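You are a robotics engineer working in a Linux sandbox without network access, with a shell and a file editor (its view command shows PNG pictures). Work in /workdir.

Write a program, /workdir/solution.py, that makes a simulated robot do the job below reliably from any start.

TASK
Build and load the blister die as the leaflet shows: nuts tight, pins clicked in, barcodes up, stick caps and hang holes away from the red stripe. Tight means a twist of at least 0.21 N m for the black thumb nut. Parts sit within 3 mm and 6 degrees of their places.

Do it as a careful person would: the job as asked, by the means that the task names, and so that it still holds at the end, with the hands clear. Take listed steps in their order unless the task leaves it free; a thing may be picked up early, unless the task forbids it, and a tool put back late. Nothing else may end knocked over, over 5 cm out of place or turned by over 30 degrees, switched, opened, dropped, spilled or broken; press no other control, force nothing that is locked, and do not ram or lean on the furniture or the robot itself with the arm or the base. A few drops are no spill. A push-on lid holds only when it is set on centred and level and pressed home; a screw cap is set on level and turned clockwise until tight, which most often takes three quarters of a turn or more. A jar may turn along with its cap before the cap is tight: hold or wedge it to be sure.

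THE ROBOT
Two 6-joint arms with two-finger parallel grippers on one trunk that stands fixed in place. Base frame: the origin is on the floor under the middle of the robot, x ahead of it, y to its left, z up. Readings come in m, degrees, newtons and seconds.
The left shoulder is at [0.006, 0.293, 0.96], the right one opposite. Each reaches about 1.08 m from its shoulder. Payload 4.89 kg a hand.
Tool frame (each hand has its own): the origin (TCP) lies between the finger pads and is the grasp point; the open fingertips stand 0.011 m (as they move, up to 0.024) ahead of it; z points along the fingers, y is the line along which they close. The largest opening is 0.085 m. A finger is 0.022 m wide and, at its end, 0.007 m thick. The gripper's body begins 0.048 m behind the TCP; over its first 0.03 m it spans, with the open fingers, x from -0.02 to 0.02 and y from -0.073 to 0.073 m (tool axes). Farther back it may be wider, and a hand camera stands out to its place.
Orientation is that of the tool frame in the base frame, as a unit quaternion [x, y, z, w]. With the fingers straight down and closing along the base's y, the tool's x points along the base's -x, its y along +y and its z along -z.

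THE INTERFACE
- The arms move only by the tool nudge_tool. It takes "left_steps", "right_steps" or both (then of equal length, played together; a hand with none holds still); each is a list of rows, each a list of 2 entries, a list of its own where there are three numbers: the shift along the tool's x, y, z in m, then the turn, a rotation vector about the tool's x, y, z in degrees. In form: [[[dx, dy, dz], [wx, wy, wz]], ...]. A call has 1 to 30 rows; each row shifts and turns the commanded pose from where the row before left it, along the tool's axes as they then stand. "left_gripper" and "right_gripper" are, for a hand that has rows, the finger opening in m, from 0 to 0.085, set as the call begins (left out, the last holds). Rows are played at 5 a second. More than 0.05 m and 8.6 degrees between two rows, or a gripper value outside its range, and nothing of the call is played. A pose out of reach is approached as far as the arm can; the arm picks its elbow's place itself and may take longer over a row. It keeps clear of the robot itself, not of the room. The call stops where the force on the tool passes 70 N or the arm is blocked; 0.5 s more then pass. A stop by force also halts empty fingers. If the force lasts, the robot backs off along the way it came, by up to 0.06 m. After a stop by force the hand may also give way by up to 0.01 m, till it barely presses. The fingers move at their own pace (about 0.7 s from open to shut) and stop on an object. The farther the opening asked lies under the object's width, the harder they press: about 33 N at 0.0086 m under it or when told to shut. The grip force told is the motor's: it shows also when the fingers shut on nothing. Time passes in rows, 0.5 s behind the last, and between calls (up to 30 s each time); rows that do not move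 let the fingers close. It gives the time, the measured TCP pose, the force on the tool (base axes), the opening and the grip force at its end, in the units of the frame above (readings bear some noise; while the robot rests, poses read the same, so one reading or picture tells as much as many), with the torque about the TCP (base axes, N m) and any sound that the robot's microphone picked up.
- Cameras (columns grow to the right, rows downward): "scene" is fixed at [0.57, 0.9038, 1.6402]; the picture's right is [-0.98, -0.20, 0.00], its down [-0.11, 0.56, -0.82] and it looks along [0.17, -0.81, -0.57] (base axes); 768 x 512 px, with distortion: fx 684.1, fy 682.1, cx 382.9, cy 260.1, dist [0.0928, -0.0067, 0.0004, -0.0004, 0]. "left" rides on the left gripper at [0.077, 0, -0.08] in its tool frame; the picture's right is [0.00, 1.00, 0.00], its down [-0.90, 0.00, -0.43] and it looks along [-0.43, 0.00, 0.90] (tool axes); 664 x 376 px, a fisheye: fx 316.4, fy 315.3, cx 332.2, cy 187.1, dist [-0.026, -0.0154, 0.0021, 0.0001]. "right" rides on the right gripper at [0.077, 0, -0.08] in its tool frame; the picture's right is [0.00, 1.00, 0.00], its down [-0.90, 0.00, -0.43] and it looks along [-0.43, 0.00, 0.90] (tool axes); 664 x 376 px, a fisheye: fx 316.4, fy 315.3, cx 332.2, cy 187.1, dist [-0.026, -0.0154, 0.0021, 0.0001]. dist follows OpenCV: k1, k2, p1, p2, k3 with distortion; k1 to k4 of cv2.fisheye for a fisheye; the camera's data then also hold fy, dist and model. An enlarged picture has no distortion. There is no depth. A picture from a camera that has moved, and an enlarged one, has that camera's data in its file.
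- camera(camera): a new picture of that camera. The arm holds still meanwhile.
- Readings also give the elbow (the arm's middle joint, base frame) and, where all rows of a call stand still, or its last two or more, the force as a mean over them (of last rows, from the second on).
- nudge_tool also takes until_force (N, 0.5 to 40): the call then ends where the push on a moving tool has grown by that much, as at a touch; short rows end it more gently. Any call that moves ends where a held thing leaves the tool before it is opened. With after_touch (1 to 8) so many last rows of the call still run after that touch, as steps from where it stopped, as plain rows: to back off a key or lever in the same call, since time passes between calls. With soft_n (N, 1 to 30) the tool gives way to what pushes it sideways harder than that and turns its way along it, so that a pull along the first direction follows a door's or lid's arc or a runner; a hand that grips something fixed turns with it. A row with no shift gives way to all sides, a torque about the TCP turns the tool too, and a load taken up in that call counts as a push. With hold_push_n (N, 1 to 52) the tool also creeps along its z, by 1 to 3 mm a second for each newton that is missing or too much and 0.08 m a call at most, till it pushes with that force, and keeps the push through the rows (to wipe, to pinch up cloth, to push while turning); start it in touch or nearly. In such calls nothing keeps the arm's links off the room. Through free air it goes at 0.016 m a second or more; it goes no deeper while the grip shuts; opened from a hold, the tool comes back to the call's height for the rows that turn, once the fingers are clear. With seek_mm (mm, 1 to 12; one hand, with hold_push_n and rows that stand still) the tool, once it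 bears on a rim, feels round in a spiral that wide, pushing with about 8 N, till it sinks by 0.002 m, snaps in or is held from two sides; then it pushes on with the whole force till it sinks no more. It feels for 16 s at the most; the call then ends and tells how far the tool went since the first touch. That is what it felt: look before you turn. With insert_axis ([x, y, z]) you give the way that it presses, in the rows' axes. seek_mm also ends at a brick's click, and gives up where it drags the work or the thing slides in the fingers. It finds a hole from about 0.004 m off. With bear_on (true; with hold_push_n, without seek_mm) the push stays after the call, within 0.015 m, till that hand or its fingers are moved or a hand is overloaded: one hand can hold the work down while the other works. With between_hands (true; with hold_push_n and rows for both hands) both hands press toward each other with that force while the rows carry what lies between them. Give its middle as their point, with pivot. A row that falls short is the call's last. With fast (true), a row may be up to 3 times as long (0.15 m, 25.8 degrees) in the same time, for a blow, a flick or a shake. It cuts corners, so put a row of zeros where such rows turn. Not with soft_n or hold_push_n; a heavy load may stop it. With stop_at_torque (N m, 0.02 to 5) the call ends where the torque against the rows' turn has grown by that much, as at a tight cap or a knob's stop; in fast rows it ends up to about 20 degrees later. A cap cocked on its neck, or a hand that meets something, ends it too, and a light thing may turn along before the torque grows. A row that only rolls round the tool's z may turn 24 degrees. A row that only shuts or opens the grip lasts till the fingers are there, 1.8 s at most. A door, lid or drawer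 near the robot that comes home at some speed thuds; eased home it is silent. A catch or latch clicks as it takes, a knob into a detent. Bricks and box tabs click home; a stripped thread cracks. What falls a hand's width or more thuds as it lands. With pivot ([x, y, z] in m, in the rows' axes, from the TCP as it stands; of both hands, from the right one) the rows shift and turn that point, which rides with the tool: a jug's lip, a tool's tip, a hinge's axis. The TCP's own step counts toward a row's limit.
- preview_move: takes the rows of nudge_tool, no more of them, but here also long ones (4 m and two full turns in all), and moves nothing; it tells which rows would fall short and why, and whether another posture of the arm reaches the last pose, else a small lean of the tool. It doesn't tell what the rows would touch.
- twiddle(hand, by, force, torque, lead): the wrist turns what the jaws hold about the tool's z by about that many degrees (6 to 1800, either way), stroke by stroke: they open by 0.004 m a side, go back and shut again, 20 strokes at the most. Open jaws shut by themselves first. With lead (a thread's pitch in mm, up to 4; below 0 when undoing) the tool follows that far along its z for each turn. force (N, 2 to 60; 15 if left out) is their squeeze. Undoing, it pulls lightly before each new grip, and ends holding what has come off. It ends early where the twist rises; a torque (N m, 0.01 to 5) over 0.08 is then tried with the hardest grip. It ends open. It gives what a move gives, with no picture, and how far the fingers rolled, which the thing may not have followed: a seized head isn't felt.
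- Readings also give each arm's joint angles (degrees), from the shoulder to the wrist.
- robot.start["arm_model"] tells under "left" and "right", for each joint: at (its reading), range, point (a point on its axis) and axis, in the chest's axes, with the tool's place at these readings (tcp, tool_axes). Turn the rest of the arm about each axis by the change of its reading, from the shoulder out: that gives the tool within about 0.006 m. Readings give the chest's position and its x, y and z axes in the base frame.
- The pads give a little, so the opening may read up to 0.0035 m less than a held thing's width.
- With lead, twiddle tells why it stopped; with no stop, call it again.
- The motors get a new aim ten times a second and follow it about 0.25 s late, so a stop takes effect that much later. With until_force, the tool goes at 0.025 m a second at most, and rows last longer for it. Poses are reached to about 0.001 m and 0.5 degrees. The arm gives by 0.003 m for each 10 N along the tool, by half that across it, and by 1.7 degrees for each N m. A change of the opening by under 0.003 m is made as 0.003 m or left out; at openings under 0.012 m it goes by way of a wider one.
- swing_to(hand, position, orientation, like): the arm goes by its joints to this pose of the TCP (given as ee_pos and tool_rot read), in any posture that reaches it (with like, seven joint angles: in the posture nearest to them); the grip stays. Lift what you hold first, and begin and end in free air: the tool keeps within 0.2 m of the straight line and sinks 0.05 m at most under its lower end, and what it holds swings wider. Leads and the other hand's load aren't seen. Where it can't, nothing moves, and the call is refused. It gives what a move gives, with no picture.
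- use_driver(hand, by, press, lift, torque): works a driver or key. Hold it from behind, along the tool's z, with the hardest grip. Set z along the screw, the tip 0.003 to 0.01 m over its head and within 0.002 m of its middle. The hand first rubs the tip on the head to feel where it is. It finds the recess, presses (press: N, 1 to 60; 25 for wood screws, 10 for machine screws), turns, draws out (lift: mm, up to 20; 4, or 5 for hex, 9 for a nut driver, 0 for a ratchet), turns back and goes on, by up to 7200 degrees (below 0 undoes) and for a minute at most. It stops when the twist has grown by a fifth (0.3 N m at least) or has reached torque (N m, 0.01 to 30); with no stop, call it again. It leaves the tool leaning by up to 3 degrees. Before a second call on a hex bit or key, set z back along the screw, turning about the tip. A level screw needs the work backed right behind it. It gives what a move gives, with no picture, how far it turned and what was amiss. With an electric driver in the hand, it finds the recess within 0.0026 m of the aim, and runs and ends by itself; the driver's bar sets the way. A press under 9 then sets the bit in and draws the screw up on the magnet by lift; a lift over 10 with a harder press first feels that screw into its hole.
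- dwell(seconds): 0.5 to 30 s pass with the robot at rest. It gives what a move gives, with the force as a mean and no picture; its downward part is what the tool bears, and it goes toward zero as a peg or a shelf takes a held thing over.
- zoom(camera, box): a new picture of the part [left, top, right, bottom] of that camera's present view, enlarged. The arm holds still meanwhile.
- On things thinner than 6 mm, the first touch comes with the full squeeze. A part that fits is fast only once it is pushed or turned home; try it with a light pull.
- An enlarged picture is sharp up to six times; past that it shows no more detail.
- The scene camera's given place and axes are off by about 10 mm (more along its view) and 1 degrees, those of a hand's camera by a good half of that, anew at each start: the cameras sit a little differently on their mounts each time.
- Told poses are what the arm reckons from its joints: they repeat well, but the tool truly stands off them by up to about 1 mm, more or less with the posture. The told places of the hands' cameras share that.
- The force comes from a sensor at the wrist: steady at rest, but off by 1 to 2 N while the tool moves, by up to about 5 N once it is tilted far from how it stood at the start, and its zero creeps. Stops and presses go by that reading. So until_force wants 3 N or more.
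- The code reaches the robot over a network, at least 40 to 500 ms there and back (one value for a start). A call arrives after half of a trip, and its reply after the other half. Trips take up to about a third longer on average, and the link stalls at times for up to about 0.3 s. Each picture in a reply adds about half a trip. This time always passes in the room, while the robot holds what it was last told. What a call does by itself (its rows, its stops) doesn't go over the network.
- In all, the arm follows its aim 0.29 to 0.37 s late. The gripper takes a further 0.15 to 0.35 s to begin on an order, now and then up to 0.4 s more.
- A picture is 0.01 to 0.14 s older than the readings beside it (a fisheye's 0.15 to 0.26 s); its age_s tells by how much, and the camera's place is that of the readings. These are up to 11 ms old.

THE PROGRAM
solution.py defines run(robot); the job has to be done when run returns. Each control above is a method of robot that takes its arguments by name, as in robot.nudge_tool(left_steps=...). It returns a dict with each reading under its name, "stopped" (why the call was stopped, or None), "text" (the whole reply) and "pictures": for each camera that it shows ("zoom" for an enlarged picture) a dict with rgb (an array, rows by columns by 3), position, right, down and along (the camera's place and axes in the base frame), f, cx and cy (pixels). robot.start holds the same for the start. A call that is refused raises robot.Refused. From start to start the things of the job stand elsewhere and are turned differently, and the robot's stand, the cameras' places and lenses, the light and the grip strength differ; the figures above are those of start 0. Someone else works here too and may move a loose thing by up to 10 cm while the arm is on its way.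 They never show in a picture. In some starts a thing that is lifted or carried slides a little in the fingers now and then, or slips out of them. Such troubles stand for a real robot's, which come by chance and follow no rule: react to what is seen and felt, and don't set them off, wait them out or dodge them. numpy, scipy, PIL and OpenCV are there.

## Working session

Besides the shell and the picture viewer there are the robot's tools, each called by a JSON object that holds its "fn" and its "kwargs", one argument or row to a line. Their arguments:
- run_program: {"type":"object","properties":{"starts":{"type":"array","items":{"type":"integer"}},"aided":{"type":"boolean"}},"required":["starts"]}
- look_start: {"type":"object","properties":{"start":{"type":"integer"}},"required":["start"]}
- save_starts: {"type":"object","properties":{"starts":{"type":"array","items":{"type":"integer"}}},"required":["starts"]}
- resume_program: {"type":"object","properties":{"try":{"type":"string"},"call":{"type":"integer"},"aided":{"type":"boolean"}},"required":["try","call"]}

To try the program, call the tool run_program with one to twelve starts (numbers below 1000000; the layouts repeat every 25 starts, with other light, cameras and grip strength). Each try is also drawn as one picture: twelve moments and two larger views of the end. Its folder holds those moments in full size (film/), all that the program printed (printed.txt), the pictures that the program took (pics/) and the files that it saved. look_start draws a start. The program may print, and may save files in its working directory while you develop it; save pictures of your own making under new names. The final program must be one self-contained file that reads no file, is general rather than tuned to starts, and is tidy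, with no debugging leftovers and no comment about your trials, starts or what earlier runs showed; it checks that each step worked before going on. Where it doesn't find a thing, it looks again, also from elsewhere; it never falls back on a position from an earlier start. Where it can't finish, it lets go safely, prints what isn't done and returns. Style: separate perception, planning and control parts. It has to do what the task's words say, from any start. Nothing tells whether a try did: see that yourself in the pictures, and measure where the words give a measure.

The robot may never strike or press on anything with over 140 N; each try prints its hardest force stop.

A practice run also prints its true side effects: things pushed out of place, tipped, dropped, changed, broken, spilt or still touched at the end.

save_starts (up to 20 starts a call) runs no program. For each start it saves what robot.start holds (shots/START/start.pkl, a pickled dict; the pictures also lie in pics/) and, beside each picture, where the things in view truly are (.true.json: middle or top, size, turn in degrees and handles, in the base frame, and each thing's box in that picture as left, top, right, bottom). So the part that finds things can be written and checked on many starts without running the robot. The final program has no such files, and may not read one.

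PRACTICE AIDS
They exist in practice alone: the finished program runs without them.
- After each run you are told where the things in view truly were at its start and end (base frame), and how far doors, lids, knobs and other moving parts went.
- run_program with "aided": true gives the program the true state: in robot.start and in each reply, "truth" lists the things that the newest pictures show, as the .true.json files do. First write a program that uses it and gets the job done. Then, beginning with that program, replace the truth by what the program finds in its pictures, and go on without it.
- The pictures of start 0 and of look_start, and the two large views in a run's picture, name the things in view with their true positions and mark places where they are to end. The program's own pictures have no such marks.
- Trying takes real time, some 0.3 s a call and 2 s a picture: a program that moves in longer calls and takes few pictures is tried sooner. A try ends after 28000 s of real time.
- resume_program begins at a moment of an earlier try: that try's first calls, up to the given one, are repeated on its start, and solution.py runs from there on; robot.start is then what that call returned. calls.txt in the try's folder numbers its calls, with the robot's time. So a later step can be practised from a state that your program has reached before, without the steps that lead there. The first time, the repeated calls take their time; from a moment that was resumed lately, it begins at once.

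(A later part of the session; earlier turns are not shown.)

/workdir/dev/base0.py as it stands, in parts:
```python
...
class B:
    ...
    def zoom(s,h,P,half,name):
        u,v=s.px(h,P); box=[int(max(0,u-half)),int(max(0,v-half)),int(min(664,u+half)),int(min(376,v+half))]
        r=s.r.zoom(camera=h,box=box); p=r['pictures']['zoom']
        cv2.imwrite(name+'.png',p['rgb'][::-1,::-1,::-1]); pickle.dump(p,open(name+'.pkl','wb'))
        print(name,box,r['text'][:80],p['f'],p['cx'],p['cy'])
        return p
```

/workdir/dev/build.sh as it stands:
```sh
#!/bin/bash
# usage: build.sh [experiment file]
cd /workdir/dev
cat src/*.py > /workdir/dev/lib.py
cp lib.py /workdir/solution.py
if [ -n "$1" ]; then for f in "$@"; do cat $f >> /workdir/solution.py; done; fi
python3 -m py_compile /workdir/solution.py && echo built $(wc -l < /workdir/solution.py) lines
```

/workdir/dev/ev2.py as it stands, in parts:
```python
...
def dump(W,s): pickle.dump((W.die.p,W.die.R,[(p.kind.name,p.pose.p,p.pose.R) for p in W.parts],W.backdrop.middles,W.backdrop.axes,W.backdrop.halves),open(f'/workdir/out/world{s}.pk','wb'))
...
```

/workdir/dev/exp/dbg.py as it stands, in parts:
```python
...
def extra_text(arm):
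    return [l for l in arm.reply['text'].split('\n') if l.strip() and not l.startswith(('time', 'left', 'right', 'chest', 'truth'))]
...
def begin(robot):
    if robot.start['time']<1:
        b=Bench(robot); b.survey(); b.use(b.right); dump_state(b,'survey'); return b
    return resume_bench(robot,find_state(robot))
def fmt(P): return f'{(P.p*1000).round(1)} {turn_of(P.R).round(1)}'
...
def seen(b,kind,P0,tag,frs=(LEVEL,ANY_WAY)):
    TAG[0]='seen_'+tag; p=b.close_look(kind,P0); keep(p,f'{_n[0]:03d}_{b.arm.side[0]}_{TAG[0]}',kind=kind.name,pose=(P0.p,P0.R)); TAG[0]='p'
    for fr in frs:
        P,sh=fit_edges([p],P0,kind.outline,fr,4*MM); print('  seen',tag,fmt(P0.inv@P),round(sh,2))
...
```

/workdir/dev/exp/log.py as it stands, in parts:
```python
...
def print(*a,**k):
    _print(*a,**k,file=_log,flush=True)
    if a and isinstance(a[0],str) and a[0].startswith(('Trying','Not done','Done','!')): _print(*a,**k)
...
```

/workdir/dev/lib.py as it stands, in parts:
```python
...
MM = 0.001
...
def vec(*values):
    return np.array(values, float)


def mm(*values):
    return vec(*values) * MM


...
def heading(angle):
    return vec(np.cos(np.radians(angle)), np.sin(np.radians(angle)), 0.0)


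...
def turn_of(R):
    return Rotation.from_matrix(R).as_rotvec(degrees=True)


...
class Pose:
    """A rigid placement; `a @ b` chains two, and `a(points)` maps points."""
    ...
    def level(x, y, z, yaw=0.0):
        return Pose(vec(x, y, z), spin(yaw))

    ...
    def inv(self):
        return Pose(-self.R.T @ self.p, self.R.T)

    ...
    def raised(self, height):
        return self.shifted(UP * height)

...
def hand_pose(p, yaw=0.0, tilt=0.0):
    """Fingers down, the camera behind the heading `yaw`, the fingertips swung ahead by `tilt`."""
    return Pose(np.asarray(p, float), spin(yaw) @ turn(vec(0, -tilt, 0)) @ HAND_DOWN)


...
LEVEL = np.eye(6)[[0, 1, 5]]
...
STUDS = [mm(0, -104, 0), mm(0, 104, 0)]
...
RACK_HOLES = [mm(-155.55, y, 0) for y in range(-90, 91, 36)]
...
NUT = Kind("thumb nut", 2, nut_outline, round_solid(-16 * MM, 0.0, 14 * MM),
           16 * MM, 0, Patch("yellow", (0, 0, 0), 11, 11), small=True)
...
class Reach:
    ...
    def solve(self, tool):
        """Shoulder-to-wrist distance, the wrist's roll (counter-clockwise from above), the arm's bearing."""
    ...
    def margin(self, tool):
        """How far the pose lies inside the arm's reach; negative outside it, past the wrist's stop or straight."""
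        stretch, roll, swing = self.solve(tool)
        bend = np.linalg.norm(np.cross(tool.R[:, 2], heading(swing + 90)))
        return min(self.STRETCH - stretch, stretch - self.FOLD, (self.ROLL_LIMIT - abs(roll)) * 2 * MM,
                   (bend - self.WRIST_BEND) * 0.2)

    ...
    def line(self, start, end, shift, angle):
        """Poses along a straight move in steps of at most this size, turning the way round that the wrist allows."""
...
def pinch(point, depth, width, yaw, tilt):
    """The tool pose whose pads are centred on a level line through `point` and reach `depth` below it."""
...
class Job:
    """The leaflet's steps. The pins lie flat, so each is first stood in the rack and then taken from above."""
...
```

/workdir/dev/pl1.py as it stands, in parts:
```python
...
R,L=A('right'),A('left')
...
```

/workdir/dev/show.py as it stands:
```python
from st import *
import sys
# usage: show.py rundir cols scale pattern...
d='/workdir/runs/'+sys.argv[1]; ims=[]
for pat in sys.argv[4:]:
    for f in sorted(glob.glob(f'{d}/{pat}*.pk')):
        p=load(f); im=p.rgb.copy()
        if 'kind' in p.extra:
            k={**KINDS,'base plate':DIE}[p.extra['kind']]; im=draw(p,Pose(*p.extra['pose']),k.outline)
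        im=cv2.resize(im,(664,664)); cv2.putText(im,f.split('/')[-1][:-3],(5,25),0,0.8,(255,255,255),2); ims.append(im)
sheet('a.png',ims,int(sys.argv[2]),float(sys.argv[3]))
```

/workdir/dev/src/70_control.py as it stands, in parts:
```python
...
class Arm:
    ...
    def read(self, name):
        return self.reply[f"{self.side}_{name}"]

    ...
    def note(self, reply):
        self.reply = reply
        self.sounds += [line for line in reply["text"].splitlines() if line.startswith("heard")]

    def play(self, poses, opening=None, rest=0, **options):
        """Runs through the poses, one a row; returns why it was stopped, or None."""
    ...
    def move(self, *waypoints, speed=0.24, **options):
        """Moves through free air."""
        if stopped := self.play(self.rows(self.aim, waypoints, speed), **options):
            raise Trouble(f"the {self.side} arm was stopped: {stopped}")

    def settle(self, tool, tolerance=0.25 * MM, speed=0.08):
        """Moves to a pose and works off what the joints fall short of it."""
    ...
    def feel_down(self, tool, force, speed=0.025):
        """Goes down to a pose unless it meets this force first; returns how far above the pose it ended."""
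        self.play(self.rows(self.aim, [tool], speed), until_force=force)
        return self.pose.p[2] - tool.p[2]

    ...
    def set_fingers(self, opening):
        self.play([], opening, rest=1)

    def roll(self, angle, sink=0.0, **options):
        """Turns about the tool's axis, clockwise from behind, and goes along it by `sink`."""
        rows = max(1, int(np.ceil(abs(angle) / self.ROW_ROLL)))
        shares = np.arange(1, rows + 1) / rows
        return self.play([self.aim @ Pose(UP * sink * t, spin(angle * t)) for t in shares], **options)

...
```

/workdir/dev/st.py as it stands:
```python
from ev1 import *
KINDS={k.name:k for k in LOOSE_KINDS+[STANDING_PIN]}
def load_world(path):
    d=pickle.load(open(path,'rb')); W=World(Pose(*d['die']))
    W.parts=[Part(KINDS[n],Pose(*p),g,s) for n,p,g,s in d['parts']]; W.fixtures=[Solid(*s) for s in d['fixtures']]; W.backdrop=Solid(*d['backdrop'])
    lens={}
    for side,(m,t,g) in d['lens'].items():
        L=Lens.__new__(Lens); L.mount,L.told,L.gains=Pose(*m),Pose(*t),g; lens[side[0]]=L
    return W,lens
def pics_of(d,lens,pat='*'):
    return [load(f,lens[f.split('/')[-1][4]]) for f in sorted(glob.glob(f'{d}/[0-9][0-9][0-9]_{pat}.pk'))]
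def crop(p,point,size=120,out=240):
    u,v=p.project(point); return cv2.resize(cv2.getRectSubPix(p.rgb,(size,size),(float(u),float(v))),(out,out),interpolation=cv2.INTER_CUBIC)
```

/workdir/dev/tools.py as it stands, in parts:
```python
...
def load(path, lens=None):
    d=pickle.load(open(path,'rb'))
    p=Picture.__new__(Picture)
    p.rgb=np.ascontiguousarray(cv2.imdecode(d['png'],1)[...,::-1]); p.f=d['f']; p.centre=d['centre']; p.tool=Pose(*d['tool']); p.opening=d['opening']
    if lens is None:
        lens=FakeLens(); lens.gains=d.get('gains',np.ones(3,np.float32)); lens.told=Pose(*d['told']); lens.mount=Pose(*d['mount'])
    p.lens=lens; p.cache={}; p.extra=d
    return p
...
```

```bash
cd /workdir/dev; grep -n -e ' 810.1 ' -e ' 445.6 ' ../runs/017_start25/calls.txt; cat > exp/m4.py <<'E'

def run(robot):
    b=begin(robot); W=b.world; R=b.right; job=Job(b)
    seat=job.seat(STUDS[0],50)
    def dw(s=0.5):
        R.note(robot.dwell(seconds=s)); return R.twist
    print('noise .5',[dw() for _ in range(10)]); print('noise 5',[dw(5) for _ in range(6)]); print('rest',[R.play([],rest=2) or R.twist for _ in range(8)])
    tool=seat@pinch(mm(0,0,-8),4.5*MM,28*MM,0,0)
    R.move(tool.raised(0.03),opening=0.036); R.settle(tool.raised(0.017)); R.feel_down(tool,5)
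    def profile(tag,shut,n=24,step=3):
        R.set_fingers(0.036); R.roll(R.reach.solve(R.aim)[1]-100,rest=2); z=np.mean([dw() for _ in range(8)]); R.set_fingers(shut); out=[];ws=[]
        for i in range(n):
            R.roll(step,rest=1); out.append(int(round(100*(np.mean([dw() for _ in range(4)])-z)))); ws.append(round(R.opening*1000,1))
        print(tag,'zero',round(z,3),'g',R.read('finger_force'),'F',R.force,out); print('   w',ws)
    profile('std',0.0)
    R.set_fingers(0.036); R.move(R.aim.raised(-2.8*MM),rest=1)
    profile('deep',0.0,14)
    R.set_fingers(0.036); R.move(R.aim.raised(2.8*MM),rest=1)
    R.roll(R.reach.solve(R.aim)[1],rest=1)
    r=robot.twiddle(hand='right',by=60,force=60,torque=0.35); R.note(r); print(extra_text(R)); R.aim=R.pose
    R.move(R.aim.raised(0.06),rest=2); seen(b,NUT,seat,'nut',(LEVEL,))
    for hole in (0,5):
      for tilt in (90,80,75):
        for az in (-60,0,60):
            T=hand_pose(W.die(RACK_HOLES[hole]+mm(0,0,8)),az,tilt)
            for T in (T,T@Pose.level(0,0,0,180)):
                if T.R[2,0]<0 or R.reach.margin(T)<0: continue
                P=[R.aim]+R.reach.line(R.aim,T.raised(0.15),0.1,25)+[T]
                r=robot.preview_move(right_steps=[[(a.inv@c).p.tolist(),turn_of((a.inv@c).R).tolist()] for a,c in zip(P,P[1:])])
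                print(hole,tilt,az,np.round(R.reach.solve(T),2),r['text'][:230].replace('\n',' '))
E
./build.sh exp/dbg.py exp/m4.py
```

```text
313:313 445.6 s nudge_tool
570:570 810.1 s nudge_tool
built 1726 lines
```

{"fn": "resume_program", "kwargs": {
  "try": "017_start25",
  "call": 570
}}

```text
start 25: the program ran to its end; ended at 1125 s after 253 calls; force stops 0; side effects: none; picture: runs/018_start25/film.png
truly, at the start (base frame, m): nest board middle [0.942, 0.107, 0.765], turned -98.0 degrees; riser bar middle [0.671, 0.084, 0.752], turned -11.0 degrees; trial blister middle [0.755, -0.412, 0.755], turned -88.0 degrees; trial glue stick middle [0.688, -0.733, 0.752], turned 140.0 degrees; trial card middle [0.982, -0.338, 0.758], turned -78.0 degrees; riser bar middle [0.777, 0.094, 0.752], turned -168.0 degrees; trial blister middle [0.72, -0.588, 0.755], turned 18.0 degrees; trial glue stick middle [0.907, -0.65, 0.752], turned 134.0 degrees; trial card middle [0.918, -0.485, 0.758], turned -62.0 degrees; guide pin middle [0.676, -0.031, 0.746], turned 145.0 degrees; guide pin middle [0.787, -0.332, 0.746], turned 34.0 degrees; guide pin middle [0.647, -0.344, 0.746], turned 108.0 degrees; guide pin middle [0.754, -0.107, 0.746], turned -105.0 degrees; guide pin middle [0.729, -0.065, 0.746], turned 152.0 degrees; guide pin middle [0.994, -0.184, 0.746], turned 170.0 degrees; black thumb nut middle [0.797, -0.015, 0.748], turned 172.0 degrees
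truly, at the end (base frame, m): nest board middle [0.862, -0.2, 0.781], turned -90.0 degrees; riser bar middle [0.855, -0.305, 0.764], turned -90.0 degrees; trial blister middle [0.755, -0.412, 0.755], turned -88.0 degrees; trial glue stick middle [0.688, -0.733, 0.752], turned 140.0 degrees; trial card middle [0.982, -0.338, 0.758], turned -78.0 degrees; riser bar middle [0.856, -0.096, 0.764], turned 90.0 degrees; trial blister middle [0.72, -0.588, 0.755], turned 18.0 degrees; trial glue stick middle [0.907, -0.65, 0.752], turned 134.0 degrees; trial card middle [0.918, -0.485, 0.758], turned -62.0 degrees; guide pin middle [0.7, -0.256, 0.758], turned 70.0 degrees; guide pin middle [0.784, -0.331, 0.746], turned 123.0 degrees; guide pin middle [0.7, -0.183, 0.758], turned 80.0 degrees; guide pin middle [0.7, -0.147, 0.758], turned -161.0 degrees; guide pin middle [0.701, -0.219, 0.758], turned 150.0 degrees; guide pin middle [0.7, -0.292, 0.758], turned 69.0 degrees; black thumb nut middle [0.855, -0.304, 0.794], turned 136.0 degrees
state 017_start25/t0810.st
noise .5 [-0.03, -0.03, -0.03, -0.04, -0.04, -0.04, -0.03, -0.03, -0.03, -0.03]
noise 5 [-0.03, -0.04, -0.03, -0.03, -0.03, -0.03]
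rest [-0.04, -0.04, -0.04, -0.03, -0.04, -0.04, -0.03, -0.03]
std zero -0.036 g 34.5 F [-3.2  1.   0.7] [7, 14, 24, 20, 16, 14, 10, 6, -2, -8, -3, 13, 24, 20, 18, 14, 10, 8, 0, -1, -4, 13, 15, 19]
   w [26.8, 26.8, 27.2, 27.6, 27.6, 27.6, 27.6, 27.6, 27.6, 27.2, 26.8, 26.8, 27.2, 27.2, 27.6, 27.6, 27.6, 27.6, 27.6, 27.2, 27.2, 26.8, 27.2, 27.2]
deep zero -0.02 g 34.7 F [-4.3  1.  -0.1] [-9, 6, 20, 24, 20, 15, 11, 5, 0, -5, -13, 4, 20, 24]
   w [27.2, 26.8, 26.8, 27.2, 27.6, 27.6, 27.6, 27.6, 27.6, 27.6, 27.2, 26.8, 26.8, 27.2]
['fingers rolled: 0.0', 'strokes: 2', 'stopped: the twist at the wrist rose to the torque asked for']
  seen nut [-0.2  0.2  0. ] [ 0.  0. -0.] 0.59
0 75 -60 [  0.55 124.55  19.89] right hand would fall short: row 6, 7 (row 6: the arm would meet the robot's body; short by 0.018 m and 16.0 degrees; no clear posture reaches the last pose from here; it does with the tool turned by [2.0, -3.0, 14.0] degrees abou
5 80 60 [   0.54 -160.83   -3.46] every row is in reach
5 75 0 [  0.52 174.01  22.08] every row is in reach
5 75 60 [   0.52 -153.06   -3.01] every row is in reach
```

```bash
cd /workdir/dev; python3 - <<'E'
import pickle
s=pickle.load(open('/workdir/shots/0/start.pkl','rb'))
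print(s['arm_model']['right'])
E
cat > exp/m4.py <<'E'

def run(robot):
    b=begin(robot); W=b.world; R=b.right; job=Job(b)
    seat=job.seat(STUDS[0],50)
    def dw(s=0.5):
        R.note(robot.dwell(seconds=s)); return R.twist
    def yaw():
        T=[t for t in robot.zoom(camera='right',box=[300,200,360,260])['truth'] if 'nut' in t['name']]
        if not T: T=[t for t in robot.camera(camera='right')['truth'] if 'nut' in t['name']]
        return min(T,key=lambda t:np.linalg.norm(np.array(t['centre'])-seat.p))['yaw'] if T else None
    tool=seat@pinch(mm(0,0,-8),4.5*MM,28*MM,0,0)
    R.move(tool.raised(0.03),opening=0.036); R.settle(tool.raised(0.017)); R.feel_down(tool,5)
    def regrip(roll=100,shut=0.0):
        R.set_fingers(0.036); R.roll(R.reach.solve(R.aim)[1]-roll,rest=2); dw(); z=dw(); R.set_fingers(shut); return z
    def loosen():
        regrip(0); R.roll(-45,rest=2); R.set_fingers(0.036); print('loosened',yaw())
    print('at first',yaw()); loosen()
    z=regrip(); out=[]
    for i in range(26):
        R.roll(2.5,rest=1); a=R.twist; c=dw(); d=dw(); out.append((yaw(),*[int(round(100*(v-z))) for v in (a,c,d)]))
    print(out); R.set_fingers(0.036); print('open',yaw())
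    for step in (8,23):
        regrip(); R.ROW_ROLL=step; st=R.roll(69,rest=1); R.ROW_ROLL=23; print('fast',step,dw(),st,end=' '); R.set_fingers(0.036); print(yaw())
    for f,t in ((60,0.3),(60,0.35),(60,0.5),(60,1.0)):
        R.roll(R.reach.solve(R.aim)[1],rest=1); z0=R.pose
        r=robot.twiddle(hand='right',by=60,force=f,torque=t); R.note(r); print('twiddle',t,extra_text(R),fmt(z0.inv@R.pose),yaw()); R.aim=R.pose
    loosen(); R.roll(R.reach.solve(R.aim)[1],rest=1); z0=R.pose
    r=robot.twiddle(hand='right',by=180,force=30,torque=0.35); R.note(r); print('twiddle',extra_text(R),fmt(z0.inv@R.pose),yaw()); R.aim=R.pose
    R.move(R.aim.raised(0.1),rest=2)
    res=[]
    for x,y in ((0.65,-0.39),(0.65,-0.25),(0.65,-0.11),(0.75,-0.29),(0.70,-0.11)):
      for tilt in (80,70):
        line=''
        for az in range(-160,180,20):
            T=hand_pose(vec(x,y,0.762),az,tilt)@Pose.level(0,0,0,180)
            if R.reach.margin(T)<0: line+=' '; continue
            P=[R.aim]+R.reach.line(R.aim,T.raised(0.12),0.1,25)+[T]
            r=robot.preview_move(right_steps=[[(a.inv@c).p.tolist(),turn_of((a.inv@c).R).tolist()] for a,c in zip(P,P[1:])])
            t=r['text']; res.append((x,y,tilt,az,len(P)-1,t)); line+='.' if 'every row' in t else 'B' if 'body' in t else 'x'
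        print(x,y,tilt,'|'+line+'|')
    pickle.dump(res,open('prev.pkl','wb')); print(r.keys())
E
./build.sh exp/dbg.py exp/m4.py
```

```text
{'at': [-20.35, -4.82, 0.0, 115.9, 111.05, 89.99, -20.41], 'range': [[-170.0, 170.0], [-95.0, 112.0], [0.0, 0.0], [2.0, 164.0], [-66.0, 273.0], [-170.0, 170.0], [-175.0, 175.0]], 'point': [[0.06, -0.42, 0.0], [0.108, -0.2906, 0.0], [0.108, -0.2906, 0.0], [0.029, -0.401, 0.4235], [0.3719, -0.5282, 0.2825], [0.4161, -0.4092, 0.2825], [0.5098, -0.4439, 0.1825]], 'axis': [[0.0, 0.0, 1.0], [0.3478, 0.9376, 0.0], [0.0, 0.0, 0.0], [0.3478, 0.9376, 0.0], [-0.3478, -0.9376, 0.0], [-0.9376, 0.3478, 0.0005], [-0.0004, 0.0003, -1.0]], 'slides': [False, False, False, False, False, False, False], 'tcp': [0.5097, -0.4439, 0.0404], 'tool_axes': [[-1.0, -0.001, 0.0004], [-0.001, 1.0, 0.0003], [-0.0004, 0.0003, -1.0]]}
built 1737 lines
```

{"fn": "resume_program", "kwargs": {
  "try": "017_start25",
  "call": 570,
  "aided": true
}}

```text
start 25: the program ran to its end; ended at 1031 s after 287 calls; force stops 0; side effects: none; picture: runs/019_start25/film.png
truly, at the start (base frame, m): nest board middle [0.942, 0.107, 0.765], turned -98.0 degrees; riser bar middle [0.671, 0.084, 0.752], turned -11.0 degrees; trial blister middle [0.755, -0.412, 0.755], turned -88.0 degrees; trial glue stick middle [0.688, -0.733, 0.752], turned 140.0 degrees; trial card middle [0.982, -0.338, 0.758], turned -78.0 degrees; riser bar middle [0.777, 0.094, 0.752], turned -168.0 degrees; trial blister middle [0.72, -0.588, 0.755], turned 18.0 degrees; trial glue stick middle [0.907, -0.65, 0.752], turned 134.0 degrees; trial card middle [0.918, -0.485, 0.758], turned -62.0 degrees; guide pin middle [0.676, -0.031, 0.746], turned 145.0 degrees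; guide pin middle [0.787, -0.332, 0.746], turned 34.0 degrees; guide pin middle [0.647, -0.344, 0.746], turned 108.0 degrees; guide pin middle [0.754, -0.107, 0.746], turned -105.0 degrees; guide pin middle [0.729, -0.065, 0.746], turned 152.0 degrees; guide pin middle [0.994, -0.184, 0.746], turned 170.0 degrees; black thumb nut middle [0.797, -0.015, 0.748], turned 172.0 degrees
truly, at the end (base frame, m): nest board middle [0.862, -0.2, 0.781], turned -90.0 degrees; riser bar middle [0.855, -0.305, 0.764], turned -90.0 degrees; trial blister middle [0.755, -0.412, 0.755], turned -88.0 degrees; trial glue stick middle [0.688, -0.733, 0.752], turned 140.0 degrees; trial card middle [0.982, -0.338, 0.758], turned -78.0 degrees; riser bar middle [0.856, -0.096, 0.764], turned 90.0 degrees; trial blister middle [0.72, -0.588, 0.755], turned 18.0 degrees; trial glue stick middle [0.907, -0.65, 0.752], turned 134.0 degrees; trial card middle [0.918, -0.485, 0.758], turned -62.0 degrees; guide pin middle [0.7, -0.256, 0.758], turned 70.0 degrees; guide pin middle [0.784, -0.331, 0.746], turned 123.0 degrees; guide pin middle [0.7, -0.183, 0.758], turned 80.0 degrees; guide pin middle [0.7, -0.147, 0.758], turned -161.0 degrees; guide pin middle [0.701, -0.219, 0.758], turned 150.0 degrees; guide pin middle [0.7, -0.292, 0.758], turned 69.0 degrees; black thumb nut middle [0.855, -0.304, 0.794], turned 136.0 degrees
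state 017_start25/t0810.st
at first 139.0
loosened 140.0
[(140.0, 16, 8, 4), (140.0, 30, 18, 18), (140.0, 37, 25, 17), (139.0, 41, 29, 25), (139.0, 39, 23, 19), (139.0, 26, 21, 12), (139.0, 35, 23, 9), (139.0, 29, 14, 11), (139.0, 25, 17, 2), (139.0, 10, 6, -3), (139.0, 16, 4, -2), (139.0, 14, -3, -11), (139.0, 6, 0, -3), (139.0, 20, 15, 4), (138.0, 33, 24, 17), (138.0, 46, 30, 23), (138.0, 41, 30, 18), (137.0, 23, 17, 22), (137.0, 38, 17, 13), (137.0, 27, 12, 10), (137.0, 24, 15, 14), (137.0, 19, 6, 5), (137.0, 20, 1, -8), (137.0, 10, 7, 2), (137.0, 3, -7, -4), (137.0, 13, 12, 0)]
open 137.0
fast 8 0.12 None 137.0
fast 23 0.21 None 137.0
twiddle 0.3 ['fingers rolled: 0.0', 'strokes: 2', 'stopped: the twist at the wrist rose to the torque asked for'] [0. 0. 0.] [-0.1 -0.1 -0.8] 137.0
twiddle 0.35 ['fingers rolled: 27.0', 'strokes: 2', 'stopped: the twist at the wrist rose to the torque asked for'] [-0.   0.   0.1] [-0.3  0.1 31. ] 136.0
twiddle 0.5 ['fingers rolled: 60.0', 'strokes: 1'] [0.1 0.4 0.1] [-0.3  0.1 60.1] 136.0
twiddle 1.0 ['fingers rolled: 60.0', 'strokes: 1'] [0.1 0.1 0.2] [-0.2  0.1 59.9] 136.0
loosened 136.0
twiddle ['fingers rolled: 0.0', 'strokes: 2', 'stopped: the twist at the wrist rose to the torque asked for'] [0.  0.2 0.1] [-0.   0.   2.8] 136.0
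0.65 -0.39 80 |.... B.  .. .....|
0.65 -0.39 70 |....B............|
0.65 -0.25 80 | .... .. ..  ....|
0.65 -0.25 70 |.....B.. ........|
0.65 -0.11 80 |   ..  .  .. ... |
0.65 -0.11 70 |   ...... .......|
0.75 -0.29 80 |   .  .. ..  ..  |
0.75 -0.29 70 |  ...B.. ......x |
0.7 -0.11 80 |    . ..  .. ... |
0.7 -0.11 70 |   ..B... ...... |
dict_keys(['stopped', 'text', 'every row is in reach', 'truth', 'pictures'])
```

```bash
cd /workdir; for s in 25 27; do echo == $s; awk '/take standing/{f=1} f' runs/017_start$s/log.txt | grep -v -e 'can be reached' -e '^relay' -e '^= ' -e inhand| sed -e "s/the right tool went since the first touch//" -e 's/stopped in row . (right hand)//' | cut -c1-135 | head -42; done; cd dev; python3 show.py 017_start29 4 0.45 069 070 078 079; ls ../runs/017_start27/0{7,8}*.pk | tr '\n' ' ' | sed 's#../runs/017_start27/##g'
```

```text
== 25
take standing guide pin right t=1049.6 pic=83 at [-155.  -91.    0.] yaw 0 lean 0 w 11.8 cost 0.0+1.0
  feel t=1057.5 d=[-0.4  0.3  0. ] r=[ 0.  -0.2 -0.5] w=18.0 g=0.1 F=[0.4 0.  0.1]
  feel t=1070.1 d=[-0.1  0.3  6.1] r=[-0.1  0.2  0.1] w=12.0 g=34.8 F=[ 0.1  0.5 -0.4]
    [1080.1] w=11.6 g=34.3 [': [0.0021, -0.0012, -0.0097]', ': it sank and bears again, or is held from two sides; the commanded pose i
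  seek t=1080.1 d=[ 1.8 -0.9 -3.9] r=[ 2.5  0.  -0.3] w=11.6 g=34.3 F=[-1.6  0.3  2.3]
  seen 87 standing guide pin [ 3.3 -0.5  0. ] 0.0 (0.77) [ 0.  -0.8  7.5] 0.0 (0.87)
take standing guide pin right t=1087.7 pic=88 at [-156.  -55.    0.] yaw 0 lean 10 w 11.8 cost 0.5+1.0
  feel t=1095.5 d=[ 0.3  0.2 -0.6] r=[-0.1 -0.4 -0.5] w=17.2 g=0.0 F=[ 0.   0.1 -0.3]
  feel t=1108.1 d=[0.2 0.1 6.6] r=[-0.1  0.   0.2] w=12.0 g=35.3 F=[0.5 0.8 0.2]
    [1121.7] w=11.6 g=34.9 [': [0.0011, -0.0009, -0.0092]', 'heard: snap', ': it sank and bears again, or is held from two sides; the c
  seek t=1121.7 d=[ 1.2 -0.8 -3.5] r=[2.3 0.3 0.1] w=11.6 g=34.9 F=[-2.7  2.2  3.3]
  seen 92 standing guide pin [ 0.7 -0.6  0. ] 0.0 (0.93) [ 0.1 -0.6  1. ] 0.0 (0.98)
take standing guide pin right t=1128.9 pic=93 at [-155.   53.    0.] yaw 0 lean 0 w 11.8 cost 0.0+1.0
  feel t=1136.6 d=[-0.2 -0.2 -0.2] r=[-0.3 -0.  -0.2] w=17.6 g=0.1 F=[-0.4  0.1  0.8]
  feel t=1149.5 d=[-0.2  0.   5.4] r=[ 0.5  0.1 -0. ] w=12.0 g=35.1 F=[0.9 0.2 0.1]
    [1153.4] w=12.0 g=35.0 [': [0.0005, 0.0002, -0.0093]', 'heard: snap', ': it sank and bears again, or is held from two sides; the co
  seek t=1153.4 d=[ 0.6  0.1 -3.6] r=[0.2 0.  0.1] w=12.0 g=35.0 F=[-2.3  0.7  4. ]
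  seen 97 standing guide pin [ 0.4 -0.1  0. ] 0.0 (1.00) [-0.5 -0.1  1.9] 0.0 (1.00)
take standing guide pin right t=1160.6 pic=98 at [-155.  -19.    0.] yaw 0 lean 0 w 11.8 cost 0.0+1.0
  feel t=1168.4 d=[ 0.1 -0.1  0.1] r=[-0.2  0.2  0.1] w=17.6 g=0.0 F=[ 0.6 -0.1  0.1]
  feel t=1180.3 d=[-0.5  0.5  5.8] r=[ 0.2 -0.1 -0.4] w=12.0 g=35.2 F=[ 0.9  0.6 -1.3]
    [1192.1] w=11.6 g=34.9 [': [0.0009, -0.0008, -0.0092]', 'heard: snap', ': it sank and bears again, or is held from two sides; the c
  seek t=1192.1 d=[ 0.5 -0.4 -3.7] r=[ 1.9 -0.8 -0.1] w=11.6 g=34.9 F=[-2.3  0.   3.4]
  seen 102 standing guide pin [ 0.6 -0.6  0. ] 0.0 (1.00) [-1.2 -0.7  3.6] 0.0 (1.00)
take standing guide pin right t=1198.8 pic=103 at [-156.   17.    0.] yaw 0 lean 0 w 11.8 cost 0.0+1.0
  feel t=1206.6 d=[-0.1  0.1 -0.2] r=[-0.2 -0.   0.1] w=17.6 g=0.0 F=[0.3 0.2 0.3]
  feel t=1218.5 d=[0.4 0.2 6.3] r=[ 0.2  0.1 -0.1] w=12.0 g=34.8 F=[ 1.6  0.  -0.6]
    [1229.5] w=11.6 g=34.7 [': [0.0016, 0.0017, -0.0091]', ': it sank and bears again, or is held from two sides; the commanded pose is
  seek t=1229.5 d=[ 2.   1.6 -3.4] r=[-2.7 -0.5  0.1] w=11.6 g=34.7 F=[-3.3  1.2  3.2]
  seen 107 standing guide pin [3.3 0.3 0. ] 0.0 (0.74) [-1.2  0.6 10.5] 0.0 (0.82)
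Not done: guide pin 6 of 6
== 27
take standing guide pin right t=1080.6 pic=84 at [-155.  -90.    0.] yaw 0 lean 0 w 11.8 cost 0.0+1.0
  feel t=1088.6 d=[-0.7 -0.1 -0.3] r=[ 0.5  0.  -0.2] w=18.1 g=0.1 F=[-0.4 -0.5  1. ]
  feel t=1101.1 d=[ 0.  -0.1  7.5] r=[-0.5 -0.2 -0.3] w=12.0 g=37.6 F=[ 0.1 -1.4  0.5]
    [1110.1] w=11.6 g=37.9 [': [0.0002, -0.0015, -0.0086]', 'heard: snap', ': it sank and bears again, or is held from two sides; the c
  seek t=1110.1 d=[ 0.4 -1.9 -2.5] r=[ 2.5 -0.5 -0.3] w=11.6 g=37.9 F=[-3.2  0.9  4.3]
  seen 88 standing guide pin [ 0.1 -0.6  0. ] 0.0 (0.90) [ 0.  -0.6  0.2] 0.0 (0.90)
Trying again: a standing guide pin is no longer where it was seen
Trying again: a standing guide pin is no longer where it was seen
take guide pin right t=1130.6 pic=93 at [-169.  139.   -6.] yaw -172 lean 15 w 11.8 cost 0.0+0.2
  feel t=1138.5 d=[-0.2  0.1  0.7] r=[-0.3  0.   0.1] w=17.6 g=0.1 F=[-0.3  0.2  1. ]
  feel t=1154.4 d=[-0.4 -0.2  0.1] r=[-0.1 -0.3 -0.1] w=11.6 g=37.6 F=[-0.4  4.2  3.6]
take standing guide pin right t=1164.7 pic=97 at [-155.  -90.    0.] yaw 0 lean 0 w 11.8 cost 0.0+1.0
  feel t=1172.7 d=[-0.5  0.7  0.3] r=[-0.1 -0.1 -0.1] w=17.6 g=0.0 F=[ 0.2 -0.3  0.6]
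  feel t=1185.8 d=[ 0.3 -0.7  6.5] r=[ 0.1  0.3 -0. ] w=12.0 g=37.4 F=[ 0.4 -0.1  0.9]
    [1195.0] w=11.6 g=37.6 [': [0.0012, -0.0014, -0.0092]', ': it sank and bears again, or is held from two sides; the commanded pose i
  seek t=1195.0 d=[ 1.5 -2.1 -3.3] r=[ 2.6  0.1 -0.3] w=11.6 g=37.6 F=[-3.   0.1  3.8]
  seen 101 standing guide pin [ 2.4 -0.6  0. ] 0.0 (0.77) [-0.2 -0.7  6.1] 0.0 (0.87)
take guide pin right t=1204.4 pic=102 at [-91.  21.  -6.] yaw -92 lean 10 w 26.8 cost 4.5+1.3
  feel t=1212.6 d=[0.6 0.6 0. ] r=[-0.5 -0.2 -0. ] w=33.2 g=0.0 F=[0.  0.  1.3]
  feel t=1226.0 d=[-0.1 -0.2  0.3] r=[-0.2  0.2  0.1] w=26.7 g=32.2 F=[0.6 0.1 1.7]
take guide pin right t=1235.4 pic=106 at [-150.  200.   -6.] yaw -60 lean 0 w 11.8 cost 1.5+0.4
  feel t=1243.2 d=[-0.4  0.7  0.4] r=[ 0.4  0.2 -0. ] w=18.1 g=0.0 F=[ 0.  -0.4  0.9]
  feel t=1256.1 d=[  8.    2.  135.6] r=[ 0.2  2.2 -0.1] w=11.6 g=37.8 F=[-1.8  5.1  2.9]
  seek t=1268.8 d=[  9.3   2.5 135.7] r=[ 0.3  2.1 -0.2] w=11.6 g=37.9 F=[-1.5  5.2  2.6]
    [1270.3] w=17.6 g=0.1 ['heard: thud']
Trying again: a standing guide pin is no longer where it was seen
Not done: guide pin 3 of 6
070_r_p.pk 071_r_p.pk 072_r_hand_lift.pk 073_r_hand_over.pk 074_r_seen.pk 075_r_p.pk 076_r_p.pk 077_r_hand_lift.pk 078_r_hand_over.pk 079_r_seen.pk 080_r_p.pk 081_r_p.pk 082_r_p.pk 083_r_p.pk 084_r_p.pk 085_r_p.pk 086_r_hand_lift.pk 087_r_hand_over.pk 088_r_seen.pk 089_r_p.pk 
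```

View /workdir/out/a.png

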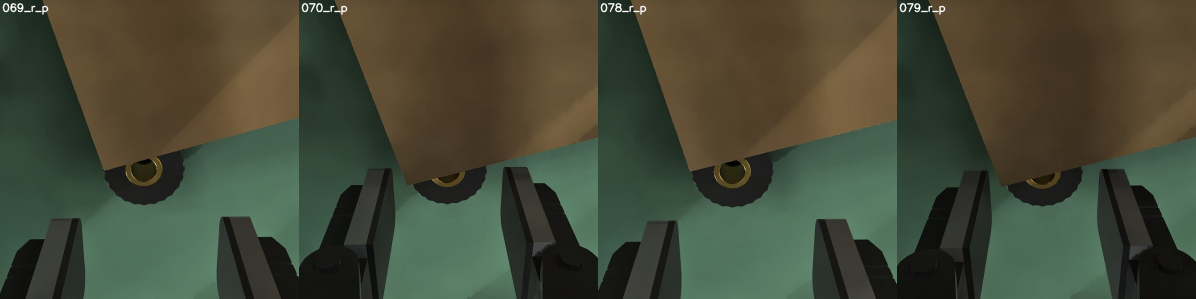

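```bash
cd /workdir/dev
python3 - <<'E'
import pickle
from pl1 import *
for x,y,tilt,az,n,t in pickle.load(open('/workdir/runs/019_start25/prev.pkl','rb')):
    T=hand_pose(vec(x,y,0.762),az,tilt)@Pose.level(0,0,0,180); st,roll,sw=R.reach.solve(T)
    bend=np.linalg.norm(np.cross(T.R[:,2],heading(sw+90)))
    if 'every row' not in t: print(x,y,tilt,az,n,round(st,2),round(roll),round(sw),round(bend,2),t[28:200])
E
python3 - <<'E'
import pickle
s=pickle.load(open('/workdir/shots/0/start.pkl','rb'))
m=s['arm_model']['left']; print(m['point'],m['axis'],m['range'])
E
```

```text
0.65 -0.39 80 -60 7 0.52 152 12 0.35  row 7 (row 7: the arm would meet the robot's body; short by 0.118 m and 1.0 degrees; no clear posture reaches the last pose from here; it does with the tool turned by [1.0
0.65 -0.39 70 -80 7 0.5 84 12 0.34  row 6, 7 (row 6: the arm would meet the robot's body; short by 0.005 m and 3.0 degrees; no clear posture reaches the last pose from here; it does with the tool turned by [
0.65 -0.25 70 -60 7 0.51 105 25 0.35  row 6, 7 (row 6: the arm would meet the robot's body; short by 0.015 m and 10.0 degrees; no clear posture reaches the last pose from here; it does with the tool turned by 
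0.75 -0.29 70 -60 7 0.59 122 18 0.39  row 6, 7 (row 6: the arm would meet the robot's body; short by 0.003 m and 4.0 degrees; no clear posture reaches the last pose from here; it does with the tool turned by [
0.75 -0.29 70 140 5 0.82 -11 -10 0.88  row 4 (row 4: joint 3 at its end (1 is at the shoulder); short by 0.003 m and 3.0 degrees; another posture of the arm reaches the last pose)
0.7 -0.11 70 -60 7 0.63 80 33 0.35  row 7 (row 7: the arm would meet the robot's body; short by 0.106 m and 1.0 degrees; no clear posture reaches the last pose from here; it does with the tool turned by [-11
[[0.06, 0.42, 0.0], [0.0064, 0.2928, 0.0], [0.0064, 0.2928, 0.0], [0.158, 0.3711, 0.4107], [0.5143, 0.2211, 0.3454], [0.465, 0.1041, 0.3454], [0.5571, 0.0653, 0.2454]] [[0.0, 0.0, -1.0], [0.3881, 0.9216, 0.0], [0.0, 0.0, 0.0], [0.3881, 0.9216, 0.0], [-0.3881, -0.9216, 0.0], [0.9216, -0.3881, 0.0], [-0.0002, -0.0006, 1.0]] [[-170.0, 170.0], [-95.0, 112.0], [0.0, 0.0], [2.0, 164.0], [-66.0, 273.0], [-170.0, 170.0], [-175.0, 175.0]]
```

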